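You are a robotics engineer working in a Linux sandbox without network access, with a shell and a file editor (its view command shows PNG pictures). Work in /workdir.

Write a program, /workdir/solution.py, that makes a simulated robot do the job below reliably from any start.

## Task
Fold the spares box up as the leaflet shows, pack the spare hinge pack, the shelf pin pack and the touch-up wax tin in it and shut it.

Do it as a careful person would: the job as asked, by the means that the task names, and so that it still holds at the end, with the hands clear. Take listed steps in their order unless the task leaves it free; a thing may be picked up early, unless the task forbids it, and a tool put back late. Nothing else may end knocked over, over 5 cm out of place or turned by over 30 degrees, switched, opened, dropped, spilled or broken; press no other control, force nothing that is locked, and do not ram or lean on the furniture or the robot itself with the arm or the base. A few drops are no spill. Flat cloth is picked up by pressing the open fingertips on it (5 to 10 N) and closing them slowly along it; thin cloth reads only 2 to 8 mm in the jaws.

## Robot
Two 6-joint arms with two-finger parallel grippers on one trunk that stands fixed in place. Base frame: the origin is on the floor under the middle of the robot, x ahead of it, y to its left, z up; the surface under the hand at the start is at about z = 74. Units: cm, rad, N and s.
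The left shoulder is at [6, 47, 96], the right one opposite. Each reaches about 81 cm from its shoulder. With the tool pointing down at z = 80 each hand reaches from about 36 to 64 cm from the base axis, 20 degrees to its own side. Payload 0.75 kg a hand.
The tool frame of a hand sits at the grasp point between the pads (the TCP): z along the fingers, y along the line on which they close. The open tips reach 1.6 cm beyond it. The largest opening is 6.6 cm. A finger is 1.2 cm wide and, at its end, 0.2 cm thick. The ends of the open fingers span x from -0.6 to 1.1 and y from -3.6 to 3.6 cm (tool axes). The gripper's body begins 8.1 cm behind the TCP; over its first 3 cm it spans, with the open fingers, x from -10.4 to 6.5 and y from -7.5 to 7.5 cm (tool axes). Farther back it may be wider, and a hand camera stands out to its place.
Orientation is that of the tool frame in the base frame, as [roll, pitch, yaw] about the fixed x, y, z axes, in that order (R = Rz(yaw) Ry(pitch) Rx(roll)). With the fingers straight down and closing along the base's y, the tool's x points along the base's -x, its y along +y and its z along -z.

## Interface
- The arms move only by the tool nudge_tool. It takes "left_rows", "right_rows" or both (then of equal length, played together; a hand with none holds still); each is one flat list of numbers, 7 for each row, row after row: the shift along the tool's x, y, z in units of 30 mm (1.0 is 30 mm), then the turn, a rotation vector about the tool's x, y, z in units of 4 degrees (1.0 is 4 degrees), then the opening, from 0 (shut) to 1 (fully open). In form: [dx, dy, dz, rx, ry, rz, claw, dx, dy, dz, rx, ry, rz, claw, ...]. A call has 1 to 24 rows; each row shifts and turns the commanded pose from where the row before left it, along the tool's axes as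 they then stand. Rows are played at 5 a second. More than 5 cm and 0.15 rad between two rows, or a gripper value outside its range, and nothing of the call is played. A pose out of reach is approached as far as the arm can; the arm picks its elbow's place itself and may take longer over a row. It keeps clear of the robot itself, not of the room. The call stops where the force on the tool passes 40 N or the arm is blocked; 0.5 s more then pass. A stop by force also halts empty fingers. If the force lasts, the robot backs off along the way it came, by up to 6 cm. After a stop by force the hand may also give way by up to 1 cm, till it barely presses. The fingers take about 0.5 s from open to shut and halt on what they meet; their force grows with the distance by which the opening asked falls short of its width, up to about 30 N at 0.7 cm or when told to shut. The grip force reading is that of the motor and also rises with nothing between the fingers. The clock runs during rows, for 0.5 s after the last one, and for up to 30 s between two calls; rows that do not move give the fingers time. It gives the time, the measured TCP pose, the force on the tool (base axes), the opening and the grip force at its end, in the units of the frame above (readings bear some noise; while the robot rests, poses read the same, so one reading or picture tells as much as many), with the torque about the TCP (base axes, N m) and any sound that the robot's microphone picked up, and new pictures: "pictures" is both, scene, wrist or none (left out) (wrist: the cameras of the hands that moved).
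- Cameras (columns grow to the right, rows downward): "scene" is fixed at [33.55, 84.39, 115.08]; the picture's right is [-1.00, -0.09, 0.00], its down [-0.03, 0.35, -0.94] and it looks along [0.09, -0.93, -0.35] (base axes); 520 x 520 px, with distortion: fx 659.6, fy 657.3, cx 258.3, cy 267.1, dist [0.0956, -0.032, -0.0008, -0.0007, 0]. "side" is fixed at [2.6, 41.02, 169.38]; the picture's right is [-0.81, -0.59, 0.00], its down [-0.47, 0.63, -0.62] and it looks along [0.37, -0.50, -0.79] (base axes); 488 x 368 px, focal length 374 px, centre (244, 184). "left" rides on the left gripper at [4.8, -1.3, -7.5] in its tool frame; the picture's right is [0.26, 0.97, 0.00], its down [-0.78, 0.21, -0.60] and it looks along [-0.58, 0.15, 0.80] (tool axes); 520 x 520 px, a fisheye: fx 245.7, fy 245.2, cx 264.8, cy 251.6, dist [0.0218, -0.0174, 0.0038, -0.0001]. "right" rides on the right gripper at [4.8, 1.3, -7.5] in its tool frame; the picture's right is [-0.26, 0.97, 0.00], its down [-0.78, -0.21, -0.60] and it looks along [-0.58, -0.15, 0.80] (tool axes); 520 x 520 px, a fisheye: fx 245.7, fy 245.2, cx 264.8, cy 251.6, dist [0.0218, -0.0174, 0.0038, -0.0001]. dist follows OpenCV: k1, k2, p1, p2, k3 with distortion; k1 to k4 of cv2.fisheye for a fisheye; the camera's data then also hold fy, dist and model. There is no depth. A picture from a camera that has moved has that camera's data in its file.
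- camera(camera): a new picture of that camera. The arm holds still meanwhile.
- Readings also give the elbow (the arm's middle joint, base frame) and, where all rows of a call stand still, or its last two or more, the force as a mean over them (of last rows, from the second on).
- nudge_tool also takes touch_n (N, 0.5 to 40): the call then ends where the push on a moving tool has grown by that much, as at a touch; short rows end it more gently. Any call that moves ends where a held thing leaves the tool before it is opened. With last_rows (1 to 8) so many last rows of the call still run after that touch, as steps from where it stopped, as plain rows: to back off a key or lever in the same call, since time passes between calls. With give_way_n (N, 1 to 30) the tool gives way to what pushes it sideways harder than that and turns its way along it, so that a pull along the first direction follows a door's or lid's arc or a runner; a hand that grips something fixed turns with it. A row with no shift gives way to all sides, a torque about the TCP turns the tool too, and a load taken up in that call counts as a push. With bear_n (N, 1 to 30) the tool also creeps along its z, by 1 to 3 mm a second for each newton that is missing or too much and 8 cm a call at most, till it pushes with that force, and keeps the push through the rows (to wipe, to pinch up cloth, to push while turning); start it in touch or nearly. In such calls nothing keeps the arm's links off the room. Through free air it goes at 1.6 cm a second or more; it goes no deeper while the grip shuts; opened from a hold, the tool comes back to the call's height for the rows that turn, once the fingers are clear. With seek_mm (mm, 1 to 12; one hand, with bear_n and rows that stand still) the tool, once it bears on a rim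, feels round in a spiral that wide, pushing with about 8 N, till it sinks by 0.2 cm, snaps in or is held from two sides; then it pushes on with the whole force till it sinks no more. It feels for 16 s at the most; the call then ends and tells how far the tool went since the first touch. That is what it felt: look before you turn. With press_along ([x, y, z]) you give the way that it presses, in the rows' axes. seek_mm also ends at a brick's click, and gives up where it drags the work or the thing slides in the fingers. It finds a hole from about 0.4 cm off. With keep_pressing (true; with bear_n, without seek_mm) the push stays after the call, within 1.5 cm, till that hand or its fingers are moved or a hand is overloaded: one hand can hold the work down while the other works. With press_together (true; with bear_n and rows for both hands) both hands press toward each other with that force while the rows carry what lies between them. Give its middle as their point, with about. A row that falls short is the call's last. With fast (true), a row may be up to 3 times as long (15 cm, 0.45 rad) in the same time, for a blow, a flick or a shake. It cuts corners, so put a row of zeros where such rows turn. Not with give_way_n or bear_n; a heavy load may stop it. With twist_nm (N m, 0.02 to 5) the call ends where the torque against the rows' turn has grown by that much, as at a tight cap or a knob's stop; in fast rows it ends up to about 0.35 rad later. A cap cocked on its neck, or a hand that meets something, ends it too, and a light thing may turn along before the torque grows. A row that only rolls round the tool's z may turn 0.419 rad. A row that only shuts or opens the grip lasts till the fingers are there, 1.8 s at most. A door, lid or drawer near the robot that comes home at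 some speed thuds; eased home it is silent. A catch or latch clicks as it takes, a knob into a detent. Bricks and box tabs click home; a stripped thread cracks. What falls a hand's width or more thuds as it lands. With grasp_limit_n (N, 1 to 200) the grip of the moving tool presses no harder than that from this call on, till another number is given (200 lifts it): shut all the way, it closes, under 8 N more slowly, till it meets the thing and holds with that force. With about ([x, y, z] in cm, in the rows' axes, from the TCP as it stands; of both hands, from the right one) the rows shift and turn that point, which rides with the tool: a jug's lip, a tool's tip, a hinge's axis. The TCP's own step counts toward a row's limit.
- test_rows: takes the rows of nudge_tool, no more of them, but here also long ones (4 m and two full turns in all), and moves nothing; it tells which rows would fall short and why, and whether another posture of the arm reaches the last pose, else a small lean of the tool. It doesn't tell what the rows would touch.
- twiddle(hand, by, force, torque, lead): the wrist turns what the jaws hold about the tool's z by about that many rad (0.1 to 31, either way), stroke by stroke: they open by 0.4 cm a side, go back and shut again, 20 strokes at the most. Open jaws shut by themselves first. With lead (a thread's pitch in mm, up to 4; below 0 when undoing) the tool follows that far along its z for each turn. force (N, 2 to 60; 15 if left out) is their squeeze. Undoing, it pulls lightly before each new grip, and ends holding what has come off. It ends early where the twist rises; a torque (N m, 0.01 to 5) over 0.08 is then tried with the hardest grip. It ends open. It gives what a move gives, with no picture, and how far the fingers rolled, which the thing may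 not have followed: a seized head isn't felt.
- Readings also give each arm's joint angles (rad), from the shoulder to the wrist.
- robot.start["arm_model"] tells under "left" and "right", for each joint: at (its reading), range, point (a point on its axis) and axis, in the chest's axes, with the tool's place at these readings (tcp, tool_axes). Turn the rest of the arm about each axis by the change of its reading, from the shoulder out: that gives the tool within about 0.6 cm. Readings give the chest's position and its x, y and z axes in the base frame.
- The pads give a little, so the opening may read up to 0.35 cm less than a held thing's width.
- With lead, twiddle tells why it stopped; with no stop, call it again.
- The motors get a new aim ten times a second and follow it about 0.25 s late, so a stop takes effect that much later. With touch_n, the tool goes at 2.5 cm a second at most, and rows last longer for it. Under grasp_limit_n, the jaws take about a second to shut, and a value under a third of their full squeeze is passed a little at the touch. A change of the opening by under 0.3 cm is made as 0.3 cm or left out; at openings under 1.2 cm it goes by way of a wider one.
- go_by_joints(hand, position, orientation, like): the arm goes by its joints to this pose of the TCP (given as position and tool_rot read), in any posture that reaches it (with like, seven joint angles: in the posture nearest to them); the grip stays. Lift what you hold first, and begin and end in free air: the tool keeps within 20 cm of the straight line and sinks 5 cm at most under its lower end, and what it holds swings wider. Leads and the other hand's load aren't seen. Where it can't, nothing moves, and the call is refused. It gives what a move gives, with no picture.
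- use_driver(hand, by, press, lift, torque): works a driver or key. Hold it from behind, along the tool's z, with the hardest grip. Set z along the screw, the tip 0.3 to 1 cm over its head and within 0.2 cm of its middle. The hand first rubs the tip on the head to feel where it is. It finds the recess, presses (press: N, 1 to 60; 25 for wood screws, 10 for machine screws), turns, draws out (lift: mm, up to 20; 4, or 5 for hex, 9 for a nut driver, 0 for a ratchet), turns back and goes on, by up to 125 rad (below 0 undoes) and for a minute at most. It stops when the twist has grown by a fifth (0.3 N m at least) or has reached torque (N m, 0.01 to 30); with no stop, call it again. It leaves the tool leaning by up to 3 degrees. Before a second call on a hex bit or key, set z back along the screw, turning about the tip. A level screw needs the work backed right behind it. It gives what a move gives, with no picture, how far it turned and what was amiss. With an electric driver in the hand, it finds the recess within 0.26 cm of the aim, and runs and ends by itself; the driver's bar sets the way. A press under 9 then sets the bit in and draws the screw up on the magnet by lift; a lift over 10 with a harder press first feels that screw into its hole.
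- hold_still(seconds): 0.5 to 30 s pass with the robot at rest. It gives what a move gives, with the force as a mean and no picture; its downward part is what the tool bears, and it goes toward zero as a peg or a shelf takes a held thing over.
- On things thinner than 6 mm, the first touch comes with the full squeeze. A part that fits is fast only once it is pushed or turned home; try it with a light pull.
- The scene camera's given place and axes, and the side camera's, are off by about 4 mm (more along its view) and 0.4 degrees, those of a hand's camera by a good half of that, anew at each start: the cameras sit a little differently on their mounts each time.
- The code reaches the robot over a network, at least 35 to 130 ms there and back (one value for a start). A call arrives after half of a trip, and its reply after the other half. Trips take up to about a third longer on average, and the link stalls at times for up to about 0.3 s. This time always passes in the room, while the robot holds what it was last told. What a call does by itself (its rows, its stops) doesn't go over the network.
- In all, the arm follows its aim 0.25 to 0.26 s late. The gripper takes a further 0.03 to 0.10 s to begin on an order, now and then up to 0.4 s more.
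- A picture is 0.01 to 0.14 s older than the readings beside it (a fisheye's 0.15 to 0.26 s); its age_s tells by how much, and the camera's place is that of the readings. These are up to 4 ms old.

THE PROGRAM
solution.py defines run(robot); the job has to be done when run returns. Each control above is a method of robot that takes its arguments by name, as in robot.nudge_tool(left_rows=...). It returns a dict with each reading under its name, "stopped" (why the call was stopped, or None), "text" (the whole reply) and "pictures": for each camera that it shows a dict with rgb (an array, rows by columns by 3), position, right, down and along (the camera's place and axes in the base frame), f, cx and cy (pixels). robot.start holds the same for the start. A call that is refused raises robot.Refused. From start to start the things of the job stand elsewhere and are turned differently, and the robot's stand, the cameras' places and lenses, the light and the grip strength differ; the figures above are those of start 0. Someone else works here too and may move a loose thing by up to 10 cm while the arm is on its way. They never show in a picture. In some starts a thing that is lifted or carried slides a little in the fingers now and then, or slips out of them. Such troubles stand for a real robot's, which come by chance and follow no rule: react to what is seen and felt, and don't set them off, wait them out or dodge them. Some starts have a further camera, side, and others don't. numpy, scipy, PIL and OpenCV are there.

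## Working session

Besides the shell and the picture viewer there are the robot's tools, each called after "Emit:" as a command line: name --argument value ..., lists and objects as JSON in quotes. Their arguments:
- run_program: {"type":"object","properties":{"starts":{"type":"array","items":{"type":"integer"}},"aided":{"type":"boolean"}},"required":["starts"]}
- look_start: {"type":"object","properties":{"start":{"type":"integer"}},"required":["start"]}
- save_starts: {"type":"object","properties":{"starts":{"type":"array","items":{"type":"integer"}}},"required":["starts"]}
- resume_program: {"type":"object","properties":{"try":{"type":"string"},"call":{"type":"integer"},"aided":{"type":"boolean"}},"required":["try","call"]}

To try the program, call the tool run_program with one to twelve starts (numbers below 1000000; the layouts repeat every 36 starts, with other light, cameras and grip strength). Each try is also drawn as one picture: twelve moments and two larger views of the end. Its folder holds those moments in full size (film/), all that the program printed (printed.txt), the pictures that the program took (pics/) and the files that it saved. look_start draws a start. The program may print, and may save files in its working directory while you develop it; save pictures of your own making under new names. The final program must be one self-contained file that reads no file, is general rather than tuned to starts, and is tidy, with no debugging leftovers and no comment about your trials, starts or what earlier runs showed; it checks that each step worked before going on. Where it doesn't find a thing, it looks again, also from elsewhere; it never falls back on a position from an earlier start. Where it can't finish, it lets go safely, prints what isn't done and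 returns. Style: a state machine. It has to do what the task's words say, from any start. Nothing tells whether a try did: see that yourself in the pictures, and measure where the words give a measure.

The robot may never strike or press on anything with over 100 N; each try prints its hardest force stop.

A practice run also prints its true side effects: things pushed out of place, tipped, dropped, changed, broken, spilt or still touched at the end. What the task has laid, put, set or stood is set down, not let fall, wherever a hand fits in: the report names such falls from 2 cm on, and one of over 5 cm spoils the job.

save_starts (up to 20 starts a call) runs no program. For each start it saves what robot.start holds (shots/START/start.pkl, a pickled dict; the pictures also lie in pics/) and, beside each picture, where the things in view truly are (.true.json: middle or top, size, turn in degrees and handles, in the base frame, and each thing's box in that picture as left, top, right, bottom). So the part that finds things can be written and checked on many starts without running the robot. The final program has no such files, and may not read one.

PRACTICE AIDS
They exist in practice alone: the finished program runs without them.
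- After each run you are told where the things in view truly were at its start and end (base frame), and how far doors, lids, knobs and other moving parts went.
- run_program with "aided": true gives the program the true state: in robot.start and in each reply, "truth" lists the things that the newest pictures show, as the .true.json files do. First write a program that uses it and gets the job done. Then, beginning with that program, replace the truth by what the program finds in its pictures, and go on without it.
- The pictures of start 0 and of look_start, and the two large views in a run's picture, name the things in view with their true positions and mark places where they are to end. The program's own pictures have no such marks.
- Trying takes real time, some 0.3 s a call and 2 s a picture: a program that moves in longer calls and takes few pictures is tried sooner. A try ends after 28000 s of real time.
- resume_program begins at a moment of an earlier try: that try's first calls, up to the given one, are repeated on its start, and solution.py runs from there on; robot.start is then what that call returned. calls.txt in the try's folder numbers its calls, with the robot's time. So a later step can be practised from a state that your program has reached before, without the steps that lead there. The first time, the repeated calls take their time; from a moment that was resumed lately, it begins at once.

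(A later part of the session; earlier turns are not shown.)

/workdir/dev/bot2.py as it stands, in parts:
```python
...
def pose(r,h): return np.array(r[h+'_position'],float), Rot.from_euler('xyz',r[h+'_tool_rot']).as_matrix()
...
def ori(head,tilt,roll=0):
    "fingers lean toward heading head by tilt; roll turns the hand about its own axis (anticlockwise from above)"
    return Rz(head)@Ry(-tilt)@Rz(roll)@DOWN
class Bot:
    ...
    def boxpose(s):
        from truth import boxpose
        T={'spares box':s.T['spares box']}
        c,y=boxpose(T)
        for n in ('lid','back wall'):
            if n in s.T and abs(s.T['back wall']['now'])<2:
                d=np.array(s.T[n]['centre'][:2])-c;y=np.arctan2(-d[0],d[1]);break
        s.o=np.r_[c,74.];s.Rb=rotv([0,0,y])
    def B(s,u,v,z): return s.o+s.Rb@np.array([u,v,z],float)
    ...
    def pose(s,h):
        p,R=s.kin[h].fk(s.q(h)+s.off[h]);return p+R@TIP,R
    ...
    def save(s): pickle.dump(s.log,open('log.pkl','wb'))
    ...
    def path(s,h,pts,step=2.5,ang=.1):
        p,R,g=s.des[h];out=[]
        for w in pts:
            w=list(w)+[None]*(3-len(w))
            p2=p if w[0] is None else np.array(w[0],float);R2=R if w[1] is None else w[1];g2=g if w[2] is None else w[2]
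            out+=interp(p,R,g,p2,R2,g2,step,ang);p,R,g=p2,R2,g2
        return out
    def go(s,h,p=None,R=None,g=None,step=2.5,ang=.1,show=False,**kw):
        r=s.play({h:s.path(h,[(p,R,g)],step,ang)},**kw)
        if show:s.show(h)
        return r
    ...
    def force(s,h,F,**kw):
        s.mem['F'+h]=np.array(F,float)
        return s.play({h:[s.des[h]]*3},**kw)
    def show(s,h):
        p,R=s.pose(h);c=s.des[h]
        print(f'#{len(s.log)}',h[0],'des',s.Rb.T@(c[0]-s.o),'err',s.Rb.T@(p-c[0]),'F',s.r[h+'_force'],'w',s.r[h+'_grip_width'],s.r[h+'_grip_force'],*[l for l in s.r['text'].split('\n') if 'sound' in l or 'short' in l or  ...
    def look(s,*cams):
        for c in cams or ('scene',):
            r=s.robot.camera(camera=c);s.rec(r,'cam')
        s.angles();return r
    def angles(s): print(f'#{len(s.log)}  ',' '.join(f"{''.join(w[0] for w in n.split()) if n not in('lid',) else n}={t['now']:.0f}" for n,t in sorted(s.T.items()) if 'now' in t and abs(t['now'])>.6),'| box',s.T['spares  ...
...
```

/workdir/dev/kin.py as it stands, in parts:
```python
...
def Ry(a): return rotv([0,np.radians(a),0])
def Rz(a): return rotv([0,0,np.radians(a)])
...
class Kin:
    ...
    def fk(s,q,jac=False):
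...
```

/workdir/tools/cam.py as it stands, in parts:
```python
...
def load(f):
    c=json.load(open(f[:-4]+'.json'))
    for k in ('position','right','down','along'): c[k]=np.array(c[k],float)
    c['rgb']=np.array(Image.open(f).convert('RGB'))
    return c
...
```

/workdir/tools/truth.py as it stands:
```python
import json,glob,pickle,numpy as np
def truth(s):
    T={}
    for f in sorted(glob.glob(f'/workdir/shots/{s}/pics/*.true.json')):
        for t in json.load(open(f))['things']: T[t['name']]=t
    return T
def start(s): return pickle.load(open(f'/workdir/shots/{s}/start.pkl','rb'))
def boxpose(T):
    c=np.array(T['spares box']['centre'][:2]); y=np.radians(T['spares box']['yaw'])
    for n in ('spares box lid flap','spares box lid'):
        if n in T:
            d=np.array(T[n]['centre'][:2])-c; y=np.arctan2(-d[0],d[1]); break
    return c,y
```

Emit:
resume_program --try "012_start32" --call 16 --aided true

```text
start 32: the program ran to its end; ended at 55 s after 8 calls; force stops 0; side effects: none; picture: runs/013_start32/film.png
truly, at the start (base frame, cm): spares box middle [34.8, -5.7, 74.1], turned -2.0 degrees; spare hinge pack middle [48.5, -26.9, 75.2], turned 116.0 degrees; spares box inside top [34.8, -5.6, 74.3], turned -2.0 degrees; shelf pin pack middle [37.5, -36.5, 75.1], turned -5.0 degrees; touch-up wax tin middle [33.1, 34.0, 75.2], turned -14.0 degrees; spares box inner wall middle [34.1, -23.0, 74.1], turned to -0.0 degrees (shut 90.0, open 0.0); spares box wall top middle [34.2, -20.0, 74.1], turned to -0.0 degrees (shut 90.0, open 0.0); spares box front wall middle [34.3, -17.1, 74.1], turned to -0.0 degrees (shut 90.0, open 0.0); spares box right front ear middle [46.6, -17.5, 74.1], turned to -0.0 degrees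 (shut 90.0, open 0.0); spares box back wall middle [35.3, 5.6, 74.1], turned to -0.0 degrees (shut 90.0, open 0.0); spares box lid middle [35.7, 16.4, 74.1], turned to 0.0 degrees (shut 90.0, open 0.0); spares box left back ear middle [23.0, 6.0, 74.1], turned to 0.0 degrees (shut 90.0, open 0.0); spares box right back ear middle [47.6, 5.0, 74.1], turned to 0.0 degrees (shut 90.0, open 0.0); spares box left lid wing middle [24.5, 17.2, 74.1], turned to 0.0 degrees (shut 90.0, open 0.0); spares box left front ear middle [22.0, -16.5, 74.1], turned to -0.0 degrees (shut 90.0, open 0.0); spares box right lid wing middle [47.0, 16.2, 74.1], turned to 0.0 degrees (shut 90.0, open 0.0)
truly, at the end (base frame, cm): spares box middle [33.6, -5.8, 74.2], turned -5.0 degrees; spare hinge pack middle [48.5, -26.9, 75.2], turned 116.0 degrees; spares box inside top [33.6, -5.6, 74.3], turned -5.0 degrees; shelf pin pack middle [37.5, -36.5, 75.1], turned -5.0 degrees; touch-up wax tin middle [33.1, 34.0, 75.2], turned -14.0 degrees; spares box right side middle [45.8, -6.8, 74.2], turned to 0.0 degrees (shut 90.0, open 0.0); spares box right front ear middle [44.9, -18.0, 74.2], turned to 0.6 degrees (shut 90.0, open 0.0); spares box right back ear middle [46.7, 4.5, 74.2], turned to 0.3 degrees (shut 90.0, open 0.0); spares box front wall middle [32.7, -17.1, 74.2], turned to 0.1 degrees (shut 90.0, open 0.0); spares box wall top middle [32.4, -20.0, 74.2], turned to -0.0 degrees (shut 90.0, open 0.0); spares box back wall middle [34.5, 5.5, 74.2], turned to -0.0 degrees (shut 90.0, open 0.0); spares box lid flap middle [36.2, 26.6, 74.2], turned to 0.0 degrees (shut 90.0, open 0.0); spares box inner wall middle [32.2, -23.0, 74.2], turned to -0.0 degrees (shut 90.0, open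 0.0); spares box lid middle [35.3, 16.3, 74.1], turned to 0.0 degrees (shut 90.0, open 0.0); spares box left lid wing middle [24.1, 17.5, 74.2], turned to 0.0 degrees (shut 90.0, open 0.0); spares box left side middle [21.3, -4.8, 74.2], turned to 0.1 degrees (shut 90.0, open 0.0)
truly, parts that move: spares box inner wall turns from 90 (shut) to 0 (open) degrees: -0 at the start, -0 to -0 on the way, -0 at the end; spares box wall top turns from 90 (shut) to 0 (open) degrees: -0 at the start, -0 to -0 on the way, -0 at the end; spares box front wall turns from 90 (shut) to 0 (open) degrees: -0 at the start, -0 to 0.3 on the way, 0.1 at the end; spares box right front ear turns from 90 (shut) to 0 (open) degrees: -0 at the start, -0 to 0.6 on the way, 0.6 at the end; spares box back wall turns from 90 (shut) to 0 (open) degrees: -0 at the start, -0 to -0 on the way, -0 at the end; spares box lid turns from 90 (shut) to 0 (open) degrees: 0 at the start, 0 to 0 on the way, 0 at the end; spares box left back ear turns from 90 (shut) to 0 (open) degrees: 0 at the start, 0 to 0 on the way, 0 at the end; spares box right back ear turns from 90 (shut) to 0 (open) degrees: 0 at the start, 0 to 0.3 on the way, 0.3 at the end
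resumed at 15 45.6 45.6
#17 r des [12.2 -2.   0.1] err [ 0.28 -0.17 -0.03] F [2.3, 0.8, 18.9] w 5.52 18.3
10 0.0 2.05 0.3 [-0.46 -0.23]|#19    | box [34.7, -5.7, 74.2] -3.0 0
#20    | box [33.7, -5.8, 74.2] -4.0 0
#23    | box [33.6, -5.8, 74.2] -5.0 0
```

```bash
cd /workdir && cat > solution.py <<'E'
import sys; sys.path.insert(0,'/workdir/dev')
from bot2 import *
def run(robot):
    b=Bot(robot,'012_start32')
    try: job(b)
    finally: b.save()
def job(b):
    P0,R0,_=b.des['right']
    for angs in ((12,),(15,25),(20,30,40,50)):
        b.go('right',g=0,grasp_limit_n=10,rest=5)
        w=b.r['right_grip_width'];c=P0+R0[:,1]*w/2
        for a in angs:
            R=b.Rb@Ry(3-a)@ori(90,0,0)
            b.go('right',c-R[:,1]*w/2,R,ang=.07,rest=0)
            print(a,b.T['right side']['now'],b.r['right_grip_width'],b.r['right_grip_force'],(b.Rb.T@(b.pose('right')[0]-b.des['right'][0]))[[0,2]],end='|')
            if b.r['right_grip_width']<4.5:break
        b.mem['Fright']=np.zeros(3)
        b.go('right',b.des['right'][0]+[0,0,.5],g=1,rest=3);b.angles()
        b.go('right',P0+[0,0,1],R0);b.look('right');b.boxpose();P0=b.B(12.3,-2,.1);R0=b.Rb@Ry(3)@ori(90,0,0)
        b.go('right',P0,R0,step=.5);b.force('right',[0,0,-18]);b.angles()
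E
```

```text
(no output)
```

Emit:
resume_program --try "012_start32" --call 16 --aided true

```text
start 32: the program ran to its end; ended at 84 s after 21 calls; force stops 0; side effects: none; picture: runs/014_start32/film.png
truly, at the start (base frame, cm): spares box middle [34.8, -5.7, 74.1], turned -2.0 degrees; spare hinge pack middle [48.5, -26.9, 75.2], turned 116.0 degrees; spares box inside top [34.8, -5.6, 74.3], turned -2.0 degrees; shelf pin pack middle [37.5, -36.5, 75.1], turned -5.0 degrees; touch-up wax tin middle [33.1, 34.0, 75.2], turned -14.0 degrees; spares box inner wall middle [34.1, -23.0, 74.1], turned to -0.0 degrees (shut 90.0, open 0.0); spares box wall top middle [34.2, -20.0, 74.1], turned to -0.0 degrees (shut 90.0, open 0.0); spares box front wall middle [34.3, -17.1, 74.1], turned to -0.0 degrees (shut 90.0, open 0.0); spares box right front ear middle [46.6, -17.5, 74.1], turned to -0.0 degrees (shut 90.0, open 0.0); spares box back wall middle [35.3, 5.6, 74.1], turned to -0.0 degrees (shut 90.0, open 0.0); spares box lid middle [35.7, 16.4, 74.1], turned to 0.0 degrees (shut 90.0, open 0.0); spares box left back ear middle [23.0, 6.0, 74.1], turned to 0.0 degrees (shut 90.0, open 0.0); spares box right back ear middle [47.6, 5.0, 74.1], turned to 0.0 degrees (shut 90.0, open 0.0); spares box left lid wing middle [24.5, 17.2, 74.1], turned to 0.0 degrees (shut 90.0, open 0.0); spares box left front ear middle [22.0, -16.5, 74.1], turned to -0.0 degrees (shut 90.0, open 0.0); spares box right lid wing middle [47.0, 16.2, 74.1], turned to 0.0 degrees (shut 90.0, open 0.0)
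truly, at the end (base frame, cm): spares box middle [31.3, -5.2, 74.1], turned -8.0 degrees; spare hinge pack middle [48.5, -26.9, 75.2], turned 116.0 degrees; spares box inside top [31.4, -5.0, 74.3], turned -8.0 degrees; shelf pin pack middle [37.5, -36.5, 75.1], turned -5.0 degrees; touch-up wax tin middle [33.1, 34.0, 75.2], turned -14.0 degrees; spares box right side middle [43.5, -6.9, 74.2], turned to 0.0 degrees (shut 90.0, open 0.0); spares box right front ear middle [41.9, -18.1, 74.2], turned to 0.2 degrees (shut 90.0, open 0.0); spares box right back ear middle [45.1, 4.2, 74.2], turned to 0.4 degrees (shut 90.0, open 0.0); spares box front wall middle [29.7, -16.4, 74.2], turned to 0.0 degrees (shut 90.0, open 0.0); spares box wall top middle [29.3, -19.3, 74.2], turned to 0.1 degrees (shut 90.0, open 0.0); spares box back wall middle [33.0, 6.0, 74.1], turned to -0.0 degrees (shut 90.0, open 0.0); spares box inner wall middle [28.9, -22.2, 74.2], turned to 0.0 degrees (shut 90.0, open 0.0); spares box lid flap middle [36.0, 27.0, 74.1], turned to -0.0 degrees (shut 90.0, open 0.0); spares box lid middle [34.5, 16.7, 74.1], turned to 0.0 degrees (shut 90.0, open 0.0); spares box left lid wing middle [23.4, 18.7, 74.1], turned to -0.0 degrees (shut 90.0, open 0.0); spares box left side middle [19.1, -3.4, 74.2], turned to 0.0 degrees (shut 90.0, open 0.0)
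truly, parts that move: spares box inner wall turns from 90 (shut) to 0 (open) degrees: -0 at the start, -0 to -0 on the way, 0 at the end; spares box wall top turns from 90 (shut) to 0 (open) degrees: -0 at the start, -0 to 0.1 on the way, 0.1 at the end; spares box front wall turns from 90 (shut) to 0 (open) degrees: -0 at the start, -0 to 0.1 on the way, 0 at the end; spares box right front ear turns from 90 (shut) to 0 (open) degrees: -0 at the start, -0 to 0.2 on the way, 0.2 at the end; spares box back wall turns from 90 (shut) to 0 (open) degrees: -0 at the start, -0 to -0 on the way, -0 at the end; spares box lid turns from 90 (shut) to 0 (open) degrees: 0 at the start, 0 to 0 on the way, 0 at the end; spares box left back ear turns from 90 (shut) to 0 (open) degrees: 0 at the start, 0 to 0 on the way, 0 at the end; spares box right back ear turns from 90 (shut) to 0 (open) degrees: 0 at the start, 0 to 0.4 on the way, 0.4 at the end
resumed at 15 45.6 45.6
12 12.1 5.5 9.3 [ 0.04 -0.07]|#18    | box [34.4, -5.8, 74.1] -3.0 0
#20    | box [34.4, -5.8, 74.1] -3.0 0
#22    | box [34.4, -5.8, 74.1] -3.0 0
15 0.0 1.63 0.1 [-0.45 -0.28]|#25    | box [32.8, -5.5, 74.1] -6.0 0
#27    | box [32.8, -5.5, 74.1] -6.0 0
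#29    | box [32.8, -5.5, 74.1] -6.0 0
20 0.0 1.01 0.1 [-0.36 -0.32]|#32    | box [31.3, -5.2, 74.1] -8.0 0
#34    | box [31.3, -5.2, 74.1] -8.0 0
#36    | box [31.3, -5.2, 74.1] -8.0 0
```

```bash
cd /workdir && cat > tools/lg.py <<'E'
import sys,pickle;sys.path[:0]=['/workdir/dev','/workdir/tools']
from bot2 import *
import glob
def lg(run,h,i0=0,i1=999,names=('right side',)):
    L=pickle.load(open(glob.glob(f'/workdir/runs/{run}*/log.pkl')[0],'rb'))
    for i,e in enumerate(L):
        if not i0<=i+1<=i1 or e['kind']=='cam':continue
        s=e['state'];r=e['r'];p,R=s['kin'][h].fk(np.array(r[h+'_joint angles'])[J]+s['off'][h]);w=r[h+'_grip_width']
        t=s['T']['spares box'];o=np.r_[t['centre'][:2],74];Rb=Rz(t['yaw'])
        print(i+1,r['time_s'],'tips',*[Rb.T@(p+R@[0,k*w/2,1.6]-o) for k in(-1,1)],w,r[h+'_grip_force'],r[h+'_force'],[s['T'][n]['now'] for n in names])
if __name__=='__main__': lg(sys.argv[1],sys.argv[2],int(sys.argv[3]),int(sys.argv[4]),sys.argv[5:] or ('right side',))
E
python3 tools/lg.py 014 right 12 32; python3 tools/lg.py 012 right 15 24
```

```text
13 37.4 tips [15.48 -2.21 -0.12] [ 8.89 -2.19  0.22] 6.6 0.1 [-7.6, -7.3, 6.0] [0.0]
14 38.8 tips [15.49 -2.17 -0.08] [ 8.97 -2.15  0.23] 6.53 0.0 [7.0, 7.3, 17.2] [0.0]
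15 45.6 tips [15.06 -2.13 -0.06] [ 9.47 -2.17  0.2 ] 5.59 9.6 [5.1, 4.8, 16.7] [0.0]
16 47.5 tips [15.06 -2.13 -0.06] [ 9.47 -2.17  0.2 ] 5.59 9.2 [5.5, 4.1, 16.8] [0.0]
17 49.1 tips [14.85 -1.99  1.02] [ 9.41 -2.09  0.2 ] 5.5 9.3 [10.7, 11.0, 6.2] [12.1]
18 50.5 tips [15.73 -2.07  1.16] [ 9.2  -2.12  0.17] 6.6 0.0 [7.3, 7.8, -6.0] [0.1]
19 51.9 tips [16.18 -1.82  0.97] [ 9.59 -1.89  1.28] 6.6 0.1 [-11.2, -10.9, 2.4] [0.1]
21 53.4 tips [15.77 -2.13  0.  ] [ 9.18 -2.03  0.35] 6.6 0.0 [13.0, 11.4, -4.1] [0.1]
22 54.7 tips [15.62 -2.23 -0.14] [ 9.03 -2.16  0.22] 6.6 0.2 [-10.7, -10.4, 5.5] [0.1]
23 61.3 tips [15.1  -2.37 -0.07] [11.11 -2.36  0.15] 4.0 8.4 [8.5, 6.0, 7.8] [0.4]
24 63.4 tips [12.64 -2.29  0.51] [11.05 -2.31  0.18] 1.63 0.1 [-0.4, 0.0, 5.1] [0.0]
25 64.8 tips [16.85 -1.63  1.56] [10.4  -1.96  0.23] 6.6 0.0 [0.6, 0.3, -5.2] [0.0]
26 66.2 tips [17.36 -1.32  1.01] [10.77 -1.63  1.33] 6.6 0.1 [-14.8, -12.5, 2.5] [0.0]
28 68.0 tips [15.92 -2.06 -0.11] [ 9.32 -2.03  0.22] 6.6 0.2 [16.3, 14.4, -3.9] [0.0]
29 69.4 tips [15.88 -2.1  -0.15] [ 9.29 -2.09  0.16] 6.6 0.0 [12.7, 11.2, 2.9] [0.0]
30 76.0 tips [14.9  -2.24 -0.1 ] [10.88 -2.26  0.12] 4.03 8.9 [8.2, 6.0, 4.5] [0.6]
31 78.3 tips [12.38 -2.11  0.62] [11.41 -2.12  0.33] 1.01 0.1 [-0.3, 0.7, 1.2] [0.0]
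32 79.6 tips [17.11 -2.    2.14] [10.81 -2.21  0.24] 6.58 0.1 [2.2, 1.2, -6.0] [0.0]
15 45.6 tips [15.06 -2.13 -0.06] [ 9.47 -2.17  0.2 ] 5.59 9.6 [5.1, 4.8, 16.7] [0.0]
17 46.8 tips [15.1  -2.03  0.1 ] [ 9.53 -2.12  0.11] 5.57 8.7 [14.5, 12.0, 5.8] [2.8]
18 48.0 tips [15.05 -2.08  0.41] [ 9.56 -2.16  0.17] 5.5 9.9 [12.2, 10.3, 7.4] [5.6]
19 49.4 tips [14.92 -2.04  0.73] [ 9.46 -2.12  0.13] 5.5 9.7 [10.1, 9.4, 8.0] [9.7]
20 50.8 tips [14.88 -2.03  1.37] [ 9.51 -2.11  0.26] 5.48 8.6 [10.3, 9.7, 7.1] [15.4]
21 52.7 tips [13.29 -2.15  1.16] [ 9.9  -2.19  0.16] 3.54 0.1 [2.3, 1.9, 3.6] [3.5]
22 54.1 tips [10.8  -2.25  0.5 ] [10.28 -2.25  0.31] 0.55 0.0 [3.9, 5.3, 0.3] [3.4]
23 55.5 tips [10.46 -2.5   0.2 ] [10.46 -2.5   0.2 ] 0.0 7.2 [8.7, 11.1, -2.4] [2.5]
24 57.4 tips [10.14 -2.48  0.18] [10.14 -2.48  0.18] 0.0 7.3 [6.6, 10.4, -5.7] [2.7]
```

```bash
cd /workdir && cat > solution.py <<'E'
import sys; sys.path.insert(0,'/workdir/dev')
from bot2 import *
def run(robot):
    b=Bot(robot,'009_start32')
    try: job(b)
    finally: b.save()
def job(b):
    h='right'
    def tips():
        p,R=b.pose(h);w=b.r[h+'_grip_width'];return np.r_[(b.Rb.T@(p-R[:,1]*w/2-b.o))[[0,2]],(b.Rb.T@(p+R[:,1]*w/2-b.o))[[0,2]]]
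    O=lambda a:b.Rb@Ry(a)@ori(90,0,0)
    out=lambda u,z,a:(b.B(u,-2,z)+3.3*O(a)[:,1],O(a))
    b.go(h,*out(15.7,4,6),g=1);b.look(h)
    for angs in ((6,12,16,20,25,30),(10,20,30,40,50)):
        b.go(h,*out(15.7,.05,6),step=.5)
        b.go(h,*out(14.8,0,6),step=.2);b.boxpose();print(tips())
        b.mem['Fright']=np.array([0,0,-20.])
        b.go(h,b.des[h][0]-3.3*O(6)[:,1]+3.3*O(2.5)[:,1],O(2.5),rest=3);print(tips())
        b.go(h,g=5.8/6.6,grasp_limit_n=11,rest=0);print(tips(),b.r['right_grip_force'],b.r['time_s'])
        w=b.r['right_grip_width'];c=b.des[h][0]+O(2.5)[:,1]*w/2
        for a in angs:
            R=O(3-a)
            b.go(h,c-R[:,1]*w/2,R,ang=.05,rest=0)
            print(a,b.T['right side']['now'],b.r['right_grip_force'],tips(),end='|')
            if b.T['right side']['now']<a/2:break
        b.mem['Fright']=np.zeros(3)
        b.go(h,b.des[h][0]+[0,0,.5],g=1,rest=3);b.angles()
        b.go(h,*out(15.7,5,6));b.look(h);b.boxpose()
E
```

```text
(no output)
```

Emit:
resume_program --try "009_start32" --call 10 --aided true

```text
start 32: the program ran to its end; ended at 60 s after 20 calls; force stops 0; side effects: none; picture: runs/015_start32/film.png
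truly, at the start (base frame, cm): spares box middle [34.8, -5.7, 74.1], turned -2.0 degrees; spare hinge pack middle [48.5, -26.9, 75.2], turned 116.0 degrees; spares box inside top [34.8, -5.6, 74.3], turned -2.0 degrees; shelf pin pack middle [37.5, -36.5, 75.1], turned -5.0 degrees; touch-up wax tin middle [33.1, 34.0, 75.2], turned -14.0 degrees; spares box inner wall middle [34.1, -23.0, 74.1], turned to -0.0 degrees (shut 90.0, open 0.0); spares box wall top middle [34.2, -20.0, 74.1], turned to -0.0 degrees (shut 90.0, open 0.0); spares box front wall middle [34.3, -17.1, 74.1], turned to -0.0 degrees (shut 90.0, open 0.0); spares box right front ear middle [46.6, -17.5, 74.1], turned to -0.0 degrees (shut 90.0, open 0.0); spares box back wall middle [35.3, 5.6, 74.1], turned to -0.0 degrees (shut 90.0, open 0.0); spares box lid middle [35.7, 16.4, 74.1], turned to 0.0 degrees (shut 90.0, open 0.0); spares box left back ear middle [23.0, 6.0, 74.1], turned to 0.0 degrees (shut 90.0, open 0.0); spares box right back ear middle [47.6, 5.0, 74.1], turned to 0.0 degrees (shut 90.0, open 0.0); spares box left lid wing middle [24.5, 17.2, 74.1], turned to 0.0 degrees (shut 90.0, open 0.0); spares box left front ear middle [22.0, -16.5, 74.1], turned to -0.0 degrees (shut 90.0, open 0.0); spares box right lid wing middle [47.0, 16.2, 74.1], turned to 0.0 degrees (shut 90.0, open 0.0)
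truly, at the end (base frame, cm): spares box middle [33.4, -5.7, 74.1], turned -5.0 degrees; spare hinge pack middle [48.5, -26.9, 75.2], turned 116.0 degrees; spares box inside top [33.4, -5.5, 74.3], turned -5.0 degrees; shelf pin pack middle [37.5, -36.5, 75.1], turned -5.0 degrees; touch-up wax tin middle [33.1, 34.0, 75.2], turned -14.0 degrees; spares box right side middle [45.7, -6.7, 74.2], turned to 0.7 degrees (shut 90.0, open 0.0); spares box right front ear middle [44.7, -18.0, 74.2], turned to 0.0 degrees (shut 90.0, open 0.0); spares box right back ear middle [46.6, 4.5, 74.2], turned to 0.0 degrees (shut 90.0, open 0.0); spares box front wall middle [32.4, -17.0, 74.2], turned to 0.0 degrees (shut 90.0, open 0.0); spares box wall top middle [32.2, -20.0, 74.2], turned to -0.0 degrees (shut 90.0, open 0.0); spares box lid flap middle [36.1, 26.7, 74.1], turned to 0.0 degrees (shut 90.0, open 0.0); spares box back wall middle [34.3, 5.6, 74.1], turned to 0.0 degrees (shut 90.0, open 0.0); spares box inner wall middle [31.9, -22.9, 74.2], turned to -0.0 degrees (shut 90.0, open 0.0); spares box lid middle [35.2, 16.3, 74.1], turned to -0.0 degrees (shut 90.0, open 0.0); spares box left lid wing middle [24.1, 17.6, 74.2], turned to 0.0 degrees (shut 90.0, open 0.0); spares box right lid wing middle [46.5, 15.7, 74.2], turned to 0.0 degrees (shut 90.0, open 0.0)
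truly, parts that move: spares box inner wall turns from 90 (shut) to 0 (open) degrees: -0 at the start, -0 to -0 on the way, -0 at the end; spares box wall top turns from 90 (shut) to 0 (open) degrees: -0 at the start, -0 to -0 on the way, -0 at the end; spares box front wall turns from 90 (shut) to 0 (open) degrees: -0 at the start, -0 to 0.1 on the way, 0 at the end; spares box right front ear turns from 90 (shut) to 0 (open) degrees: -0 at the start, -0 to -0 on the way, 0 at the end; spares box back wall turns from 90 (shut) to 0 (open) degrees: -0 at the start, -0 to -0 on the way, 0 at the end; spares box lid turns from 90 (shut) to 0 (open) degrees: 0 at the start, 0 to 0 on the way, -0 at the end; spares box left back ear turns from 90 (shut) to 0 (open) degrees: 0 at the start, 0 to 0 on the way, 0 at the end; spares box right back ear turns from 90 (shut) to 0 (open) degrees: 0 at the start, 0 to 0 on the way, 0 at the end
resumed at 10 31.7 31.7
#12    | box [34.8, -5.7, 74.1] -2.0 0
[15.13 -0.19  8.57  0.5 ]
[15.16 -0.09  8.56  0.16]
[14.8  -0.2   8.74  0.05] 5.8 42.1
6 6.1 5.6 [14.78  0.42  8.74  0.14]|12 13.0 4.9 [14.67  1.13  8.71  0.23]|16 0.1 0.1 [14.32  1.43  8.65  0.18]|#20    | box [34.2, -5.8, 74.1] -3.0 0
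#22    | box [34.2, -5.8, 74.1] -3.0 0
[15.12 -0.12  8.56  0.59]
[15.02 -0.08  8.43  0.19]
[14.54 -0.15  8.71  0.11] 1.5 55.8
10 0.7 0.1 [14.38  0.8   8.68  0.17]|#28   rs=1 | box [33.4, -5.7, 74.1] -5.0 0
#30   rs=1 | box [33.4, -5.7, 74.1] -5.0 0
```

```bash
cd /workdir && cat > solution.py <<'E'
import sys; sys.path.insert(0,'/workdir/dev')
from bot2 import *
def run(robot):
    b=Bot(robot,'009_start32')
    try: job(b)
    finally: b.save()
def job(b):
    h='right';V=0
    def tips():
        p,R=b.pose(h);w=b.r[h+'_grip_width'];return (b.Rb.T@(p-R[:,1]*w/2-b.o))[[0,2]]
    b.go('left',b.B(-3,V,4),ori(-60,35,0),g=1)
    b.go('left',b.B(-3,V,.3),step=.5);b.force('left',[0,0,-22]);b.show('left')
    O=lambda a:b.Rb@Ry(a)@ori(90,5,0)
    out=lambda u,z,a:(b.B(u,V,z)+3.3*O(a)[:,1],O(a))
    b.go(h,*out(15.7,4,6),g=1);b.look(h)
    for F,top in ((3,30),(4.5,30),(6,45)):
        b.go(h,*out(15.6,.05,6),step=.5,grasp_limit_n=F);b.force(h,[0,0,-3])
        b.go(h,g=.3,rest=0);print(F,tips(),b.r['right_grip_force'],b.r['time_s'])
        b.mem['Fright']=np.array([-F,0,0.])
        for a in range(5,top+1,5):
            b.go(h,*out(15.6,5.33*np.sin(np.radians(a)),6),step=.25,rest=0)
            print(a,b.T['right side']['now'],b.r['right_grip_force'],tips(),end='|')
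            if b.r['right_grip_width']<2.2:break
        b.mem['Fright']=np.zeros(3)
        b.go(h,g=1,rest=3);b.angles()
        b.go(h,*out(15.7,5,6));b.look(h);b.boxpose()
E
```

```text
(no output)
```

Emit:
resume_program --try "009_start32" --call 10 --aided true

```text
start 32: the program ran to its end; ended at 95 s after 36 calls; force stops 0; side effects: spares box is still touched; picture: runs/016_start32/film.png
truly, at the start (base frame, cm): spares box middle [34.8, -5.7, 74.1], turned -2.0 degrees; spare hinge pack middle [48.5, -26.9, 75.2], turned 116.0 degrees; spares box inside top [34.8, -5.6, 74.3], turned -2.0 degrees; shelf pin pack middle [37.5, -36.5, 75.1], turned -5.0 degrees; touch-up wax tin middle [33.1, 34.0, 75.2], turned -14.0 degrees; spares box inner wall middle [34.1, -23.0, 74.1], turned to -0.0 degrees (shut 90.0, open 0.0); spares box wall top middle [34.2, -20.0, 74.1], turned to -0.0 degrees (shut 90.0, open 0.0); spares box front wall middle [34.3, -17.1, 74.1], turned to -0.0 degrees (shut 90.0, open 0.0); spares box right front ear middle [46.6, -17.5, 74.1], turned to -0.0 degrees (shut 90.0, open 0.0); spares box back wall middle [35.3, 5.6, 74.1], turned to -0.0 degrees (shut 90.0, open 0.0); spares box lid middle [35.7, 16.4, 74.1], turned to 0.0 degrees (shut 90.0, open 0.0); spares box left back ear middle [23.0, 6.0, 74.1], turned to 0.0 degrees (shut 90.0, open 0.0); spares box right back ear middle [47.6, 5.0, 74.1], turned to 0.0 degrees (shut 90.0, open 0.0); spares box left lid wing middle [24.5, 17.2, 74.1], turned to 0.0 degrees (shut 90.0, open 0.0); spares box left front ear middle [22.0, -16.5, 74.1], turned to -0.0 degrees (shut 90.0, open 0.0); spares box right lid wing middle [47.0, 16.2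, 74.1], turned to 0.0 degrees (shut 90.0, open 0.0)
truly, at the end (base frame, cm): spares box middle [34.3, -6.9, 74.1], turned -6.0 degrees; spare hinge pack middle [48.5, -26.9, 75.2], turned 116.0 degrees; spares box inside top [34.3, -6.8, 74.3], turned -6.0 degrees; shelf pin pack middle [37.5, -36.5, 75.1], turned -5.0 degrees; touch-up wax tin middle [33.1, 34.0, 75.2], turned -14.0 degrees; spares box right side middle [46.5, -8.2, 74.1], turned to 0.0 degrees (shut 90.0, open 0.0); spares box left side middle [22.0, -5.7, 74.2], turned to 0.1 degrees (shut 90.0, open 0.0); spares box back wall middle [35.4, 4.3, 74.1], turned to 0.0 degrees (shut 90.0, open 0.0); spares box front wall middle [33.1, -18.2, 74.2], turned to 0.0 degrees (shut 90.0, open 0.0); spares box right back ear middle [47.6, 3.0, 74.2], turned to 0.0 degrees (shut 90.0, open 0.0); spares box right front ear middle [45.4, -19.4, 74.2], turned to 0.8 degrees (shut 90.0, open 0.0); spares box left back ear middle [23.2, 5.5, 74.2], turned to 0.1 degrees (shut 90.0, open 0.0); spares box left front ear middle [20.9, -16.9, 74.2], turned to 0.0 degrees (shut 90.0, open 0.0); spares box wall top middle [32.8, -21.2, 74.2], turned to -0.0 degrees (shut 90.0, open 0.0); spares box inner wall middle [32.5, -24.1, 74.2], turned to -0.0 degrees (shut 90.0, open 0.0); spares box lid middle [36.5, 15.1, 74.2], turned to -0.0 degrees (shut 90.0, open 0.0)
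truly, parts that move: spares box inner wall turns from 90 (shut) to 0 (open) degrees: -0 at the start, -0 to -0 on the way, -0 at the end; spares box wall top turns from 90 (shut) to 0 (open) degrees: -0 at the start, -0 to -0 on the way, -0 at the end; spares box front wall turns from 90 (shut) to 0 (open) degrees: -0 at the start, -0 to -0 on the way, 0 at the end; spares box right front ear turns from 90 (shut) to 0 (open) degrees: -0 at the start, -0 to 0.9 on the way, 0.8 at the end; spares box back wall turns from 90 (shut) to 0 (open) degrees: -0 at the start, -0 to 0.1 on the way, 0 at the end; spares box lid turns from 90 (shut) to 0 (open) degrees: 0 at the start, 0 to 0 on the way, -0 at the end; spares box left back ear turns from 90 (shut) to 0 (open) degrees: 0 at the start, 0 to 0.1 on the way, 0.1 at the end; spares box right back ear turns from 90 (shut) to 0 (open) degrees: 0 at the start, 0 to 0 on the way, 0 at the end
resumed at 10 31.7 31.7
#13 l des [-3.  -0.   0.3] err [ 0.31 -0.56  0.74] F [-2.1, 4.8, 21.3] w 6.6 0.1
#15    | box [35.0, -6.2, 74.1] -2.0 0
3 [15.24 -0.09] 2.3 52.4
5 3.6 2.7 [15.12  0.29]|10 7.2 3.5 [15.06  0.57]|15 0.0 0.1 [13.54  1.16]|20 0.0 0.1 [12.78  1.77]|#23    | box [34.8, -6.4, 74.1] -3.0 0
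#25    | box [34.8, -6.4, 74.1] -3.0 0
4.5 [14.99 -0.04] 3.0 69.5
5 4.3 2.9 [14.98  0.36]|10 7.4 3.9 [14.87  0.58]|15 10.6 3.7 [14.83  0.92]|20 0.0 0.0 [13.17  1.73]|25 0.0 0.0 [12.9   2.18]|#34    | box [34.6, -6.6, 74.1] -4.0 0
#36    | box [34.6, -6.6, 74.1] -4.0 0
6 [14.82 -0.03] 4.5 87.3
5 5.3 3.7 [14.86  0.45]|10 8.6 4.4 [14.79  0.76]|15 11.7 4.0 [14.69  1.04]|20 0.0 0.0 [12.85  1.61]|#44   rfe=1 | box [34.3, -6.9, 74.1] -6.0 0
#46   rfe=1 | box [34.3, -6.9, 74.1] -6.0 0
```

```bash
cd /workdir && python3 - <<'E'
s=open('solution.py').read()
s=s.replace("'009_start32'","'016_start32'")
s=s.replace("""    b.go('left',b.B(-3,V,4),ori(-60,35,0),g=1)
    b.go('left',b.B(-3,V,.3),step=.5);b.force('left',[0,0,-22]);b.show('left')
""","    b.force('left',[0,0,-30]);b.show('left')\n")
s=s.replace("((3,30),(4.5,30),(6,45))","((11,40),(16,50))").replace("b.go(h,g=.3,rest=0)","b.go(h,g=.3,rest=1)").replace("O(a)[:,1],O(a))\n","O(a)[:,1],O(a))\n").replace("b.look(h)\n    for","b.look(h);b.boxpose()\n    for").replace("15.6","15.4")
open('solution.py','w').write(s)
E
```

```text
(no output)
```

Emit:
resume_program --try "016_start32" --call 13 --aided true

```text
start 32: the program ran to its end; ended at 71 s after 20 calls; force stops 1, the hardest at 40 N; side effects: spares box is still touched; picture: runs/017_start32/film.png
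truly, at the start (base frame, cm): spares box middle [34.8, -5.7, 74.1], turned -2.0 degrees; spare hinge pack middle [48.5, -26.9, 75.2], turned 116.0 degrees; spares box inside top [34.8, -5.6, 74.3], turned -2.0 degrees; shelf pin pack middle [37.5, -36.5, 75.1], turned -5.0 degrees; touch-up wax tin middle [33.1, 34.0, 75.2], turned -14.0 degrees; spares box inner wall middle [34.1, -23.0, 74.1], turned to -0.0 degrees (shut 90.0, open 0.0); spares box wall top middle [34.2, -20.0, 74.1], turned to -0.0 degrees (shut 90.0, open 0.0); spares box front wall middle [34.3, -17.1, 74.1], turned to -0.0 degrees (shut 90.0, open 0.0); spares box right front ear middle [46.6, -17.5, 74.1], turned to -0.0 degrees (shut 90.0, open 0.0); spares box back wall middle [35.3, 5.6, 74.1], turned to -0.0 degrees (shut 90.0, open 0.0); spares box lid middle [35.7, 16.4, 74.1], turned to 0.0 degrees (shut 90.0, open 0.0); spares box left back ear middle [23.0, 6.0, 74.1], turned to 0.0 degrees (shut 90.0, open 0.0); spares box right back ear middle [47.6, 5.0, 74.1], turned to 0.0 degrees (shut 90.0, open 0.0); spares box left lid wing middle [24.5, 17.2, 74.1], turned to 0.0 degrees (shut 90.0, open 0.0); spares box left front ear middle [22.0, -16.5, 74.1], turned to -0.0 degrees (shut 90.0, open 0.0); spares box right lid wing middle [47.0, 16.2, 74.1], turned to 0.0 degrees (shut 90.0, open 0.0)
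truly, at the end (base frame, cm): spares box middle [32.5, -6.5, 74.1], turned -5.0 degrees; spare hinge pack middle [48.5, -26.9, 75.2], turned 116.0 degrees; spares box inside top [32.5, -6.3, 74.3], turned -5.0 degrees; shelf pin pack middle [37.5, -36.5, 75.1], turned -5.0 degrees; touch-up wax tin middle [33.1, 34.0, 75.2], turned -14.0 degrees; spares box right side middle [44.8, -7.5, 74.3], turned to 2.5 degrees (shut 90.0, open 0.0); spares box left side middle [20.3, -5.5, 74.2], turned to 0.1 degrees (shut 90.0, open 0.0); spares box back wall middle [33.5, 4.8, 74.1], turned to -0.0 degrees (shut 90.0, open 0.0); spares box front wall middle [31.6, -17.8, 74.2], turned to 0.0 degrees (shut 90.0, open 0.0); spares box right front ear middle [43.8, -18.8, 74.3], turned to -0.0 degrees (shut 90.0, open 0.0); spares box right back ear middle [45.7, 3.7, 74.3], turned to 0.0 degrees (shut 90.0, open 0.0); spares box wall top middle [31.3, -20.8, 74.2], turned to -0.0 degrees (shut 90.0, open 0.0); spares box left back ear middle [21.2, 5.7, 74.2], turned to 0.2 degrees (shut 90.0, open 0.0); spares box left front ear middle [19.3, -16.7, 74.2], turned to 0.0 degrees (shut 90.0, open 0.0); spares box inner wall middle [31.1, -23.7, 74.2], turned to -0.0 degrees (shut 90.0, open 0.0); spares box lid middle [34.4, 15.5, 74.1], turned to 0.0 degrees (shut 90.0, open 0.0)
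truly, parts that move: spares box inner wall turns from 90 (shut) to 0 (open) degrees: -0 at the start, -0 to -0 on the way, -0 at the end; spares box wall top turns from 90 (shut) to 0 (open) degrees: -0 at the start, -0 to -0 on the way, -0 at the end; spares box front wall turns from 90 (shut) to 0 (open) degrees: -0 at the start, -0 to 0.2 on the way, 0 at the end; spares box right front ear turns from 90 (shut) to 0 (open) degrees: -0 at the start, -0 to -0 on the way, -0 at the end; spares box back wall turns from 90 (shut) to 0 (open) degrees: -0 at the start, -0 to 0.1 on the way, -0 at the end; spares box lid turns from 90 (shut) to 0 (open) degrees: 0 at the start, -0.1 to 0 on the way, 0 at the end; spares box left back ear turns from 90 (shut) to 0 (open) degrees: 0 at the start, 0 to 0.2 on the way, 0.2 at the end; spares box right back ear turns from 90 (shut) to 0 (open) degrees: 0 at the start, 0 to 0 on the way, 0 at the end
resumed at 13 39.3 39.3
#14 l des [-3.  -0.   0.3] err [ 0.35 -0.56  0.77] F [-1.3, 3.0, 23.4] w 6.6 0.1
#16    | box [35.0, -6.2, 74.1] -2.0 0
11 [14.74 -0.03] 9.2 53.5
5 5.3 4.6 [14.55  0.37]|10 8.9 5.7 [14.52  0.78]|15 12.5 4.9 [14.44  1.1 ]|20 0.0 0.0 [12.39  1.74]|#24    | box [34.4, -6.6, 74.1] -5.0 0
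#26    | box [34.4, -6.6, 74.1] -5.0 0
STOP stopped in row 1 (left hand): the force on the tool passed its limit at 40 N (the readings are from after the stop); the commanded pose is now the measured one
16 [14.84  0.1 ] 4.9 66.5
5 2.5 0.0 [11.51  0.92]|#31   rs=2 | box [32.5, -6.5, 74.1] -5.0 0
#33   rs=2 | box [32.5, -6.5, 74.1] -5.0 0
```

```bash
cd /workdir && cat > solution.py <<'E'
import sys; sys.path.insert(0,'/workdir/dev')
from bot2 import *
def run(robot):
    b=Bot(robot,'015_start32')
    try: job(b)
    finally: b.save()
def job(b):
    h='right'
    def tips():
        p,R=b.pose(h);w=b.r[h+'_grip_width'];return np.r_[(b.Rb.T@(p-R[:,1]*w/2-b.o))[[0,2]],(b.Rb.T@(p+R[:,1]*w/2-b.o))[[0,2]]]
    O=lambda a:b.Rb@Ry(a)@ori(90,0,0)
    b.boxpose()
    w=b.r['right_grip_width'];c=b.des[h][0]+O(2.5)[:,1]*w/2;print(tips(),w)
    for a in (4,8,12,16,20,25,30,35,40,50):
        R=O(3-a)
        b.go(h,c-R[:,1]*w/2,R,ang=.05,rest=0)
        if a==4: b.go(h,g=5.3/6.6,grasp_limit_n=14,rest=0)
        print(a,b.T['right side']['now'],b.r['right_grip_force'],tips(),end='|')
        if b.T['right side']['now']<a/2:break
    b.look(h)
    b.mem['Fright']=np.zeros(3)
    b.go(h,b.des[h][0]+[0,0,.5],g=1,rest=3);b.angles()
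    b.go(h,b.B(12,-2,7));b.look(h)
E
cat runs/015*/calls.txt | sed -n 10,17p
```

```text
10 31.7 s nudge_tool
11 34.9 s nudge_tool
12 35.0 s camera
13 37.4 s nudge_tool
14 39.2 s nudge_tool
15 40.5 s nudge_tool
16 42.1 s nudge_tool
17 43.1 s nudge_tool
```

Emit:
resume_program --try "015_start32" --call 16 --aided true

```text
start 32: the program ran to its end; ended at 53 s after 12 calls; force stops 0; side effects: none; picture: runs/018_start32/film.png
truly, at the start (base frame, cm): spares box middle [34.8, -5.7, 74.1], turned -2.0 degrees; spare hinge pack middle [48.5, -26.9, 75.2], turned 116.0 degrees; spares box inside top [34.8, -5.6, 74.3], turned -2.0 degrees; shelf pin pack middle [37.5, -36.5, 75.1], turned -5.0 degrees; touch-up wax tin middle [33.1, 34.0, 75.2], turned -14.0 degrees; spares box inner wall middle [34.1, -23.0, 74.1], turned to -0.0 degrees (shut 90.0, open 0.0); spares box wall top middle [34.2, -20.0, 74.1], turned to -0.0 degrees (shut 90.0, open 0.0); spares box front wall middle [34.3, -17.1, 74.1], turned to -0.0 degrees (shut 90.0, open 0.0); spares box right front ear middle [46.6, -17.5, 74.1], turned to -0.0 degrees (shut 90.0, open 0.0); spares box back wall middle [35.3, 5.6, 74.1], turned to -0.0 degrees (shut 90.0, open 0.0); spares box lid middle [35.7, 16.4, 74.1], turned to 0.0 degrees (shut 90.0, open 0.0); spares box left back ear middle [23.0, 6.0, 74.1], turned to 0.0 degrees (shut 90.0, open 0.0); spares box right back ear middle [47.6, 5.0, 74.1], turned to 0.0 degrees (shut 90.0, open 0.0); spares box left lid wing middle [24.5, 17.2, 74.1], turned to 0.0 degrees (shut 90.0, open 0.0); spares box left front ear middle [22.0, -16.5, 74.1], turned to -0.0 degrees (shut 90.0, open 0.0); spares box right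 lid wing middle [47.0, 16.2, 74.1], turned to 0.0 degrees (shut 90.0, open 0.0)
truly, at the end (base frame, cm): spares box middle [33.9, -5.7, 74.1], turned -4.0 degrees; spare hinge pack middle [48.5, -26.9, 75.2], turned 116.0 degrees; spares box inside top [33.9, -5.5, 74.3], turned -4.0 degrees; shelf pin pack middle [37.5, -36.5, 75.1], turned -5.0 degrees; touch-up wax tin middle [33.1, 34.0, 75.2], turned -14.0 degrees; spares box right side middle [46.2, -6.5, 74.5], turned to 6.5 degrees (shut 90.0, open 0.0); spares box right front ear middle [45.4, -17.7, 74.5], turned to 0.0 degrees (shut 90.0, open 0.0); spares box right back ear middle [46.9, 4.7, 74.5], turned to 0.0 degrees (shut 90.0, open 0.0); spares box front wall middle [33.2, -17.0, 74.2], turned to 0.1 degrees (shut 90.0, open 0.0); spares box wall top middle [33.0, -20.0, 74.2], turned to -0.0 degrees (shut 90.0, open 0.0); spares box back wall middle [34.6, 5.6, 74.1], turned to 0.0 degrees (shut 90.0, open 0.0); spares box lid flap middle [36.0, 26.7, 74.1], turned to 0.0 degrees (shut 90.0, open 0.0); spares box inner wall middle [32.8, -22.9, 74.2], turned to -0.0 degrees (shut 90.0, open 0.0); spares box lid middle [35.4, 16.4, 74.1], turned to -0.0 degrees (shut 90.0, open 0.0); spares box left lid wing middle [24.1, 17.5, 74.1], turned to -0.0 degrees (shut 90.0, open 0.0); spares box left side middle [21.6, -4.9, 74.2], turned to 0.0 degrees (shut 90.0, open 0.0)
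truly, parts that move: spares box inner wall turns from 90 (shut) to 0 (open) degrees: -0 at the start, -0 to -0 on the way, -0 at the end; spares box wall top turns from 90 (shut) to 0 (open) degrees: -0 at the start, -0 to -0 on the way, -0 at the end; spares box front wall turns from 90 (shut) to 0 (open) degrees: -0 at the start, -0 to 0.2 on the way, 0.1 at the end; spares box right front ear turns from 90 (shut) to 0 (open) degrees: -0 at the start, -0 to -0 on the way, 0 at the end; spares box back wall turns from 90 (shut) to 0 (open) degrees: -0 at the start, -0 to 0.1 on the way, 0 at the end; spares box lid turns from 90 (shut) to 0 (open) degrees: 0 at the start, -0.1 to 0 on the way, -0 at the end; spares box left back ear turns from 90 (shut) to 0 (open) degrees: 0 at the start, 0 to 0 on the way, 0 at the end; spares box right back ear turns from 90 (shut) to 0 (open) degrees: 0 at the start, 0 to 0 on the way, 0 at the end
resumed at 16 42.1 42.1
[15.02 -0.2   8.96  0.05] 6.07
4 3.7 7.4 [14.77  0.25  9.15  0.14]|8 7.6 6.7 [14.69  0.64  9.1   0.17]|12 11.6 6.3 [14.66  0.99  9.11  0.18]|16 16.0 6.4 [14.51  1.34  9.05  0.15]|20 20.3 5.4 [14.41  1.79  9.06  0.23]|25 25.8 4.9 [14.16  2.23  9.03  0.21]|30 6.5 0.1 [13.68  2.56  8.98  0.21]|#25   rs=6 | box [34.3, -5.7, 74.1] -3.0 0
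#26   rs=6 | box [33.9, -5.7, 74.1] -4.0 0
#28   rs=6 | box [33.9, -5.7, 74.1] -4.0 0
```

```bash
cd /workdir
ls v tools; python3 - <<'E'
import sys;sys.path[:0]=['tools']
from truth import *
T=truth(32)
for n in ('box leaflet','spare hinge pack','spares box inside','spares box lid flap'): print(T.get(n))
E
```

```text
tools:
__pycache__
cam.py
ident.py
lg.py
mont.py
t1.py
t2.py
t3.py
t4.py
t5.py
truth.py

v:
D.pkl
a.png
b.png
fit.pkl
flat.npy
m.png
None
{'name': 'spare hinge pack', 'centre': [48.5, -26.9, 75.2], 'size': [9.5, 5.0, 2.4], 'yaw': 116.0, 'tilt': 0, 'foot_top_z': [74.0, 76.4], 'box': [235, 133, 249, 155]}
{'name': 'spares box inside', 'top': [34.8, -5.6, 74.3], 'size': [16.6, 13.6], 'yaw': -2.0}
None
```

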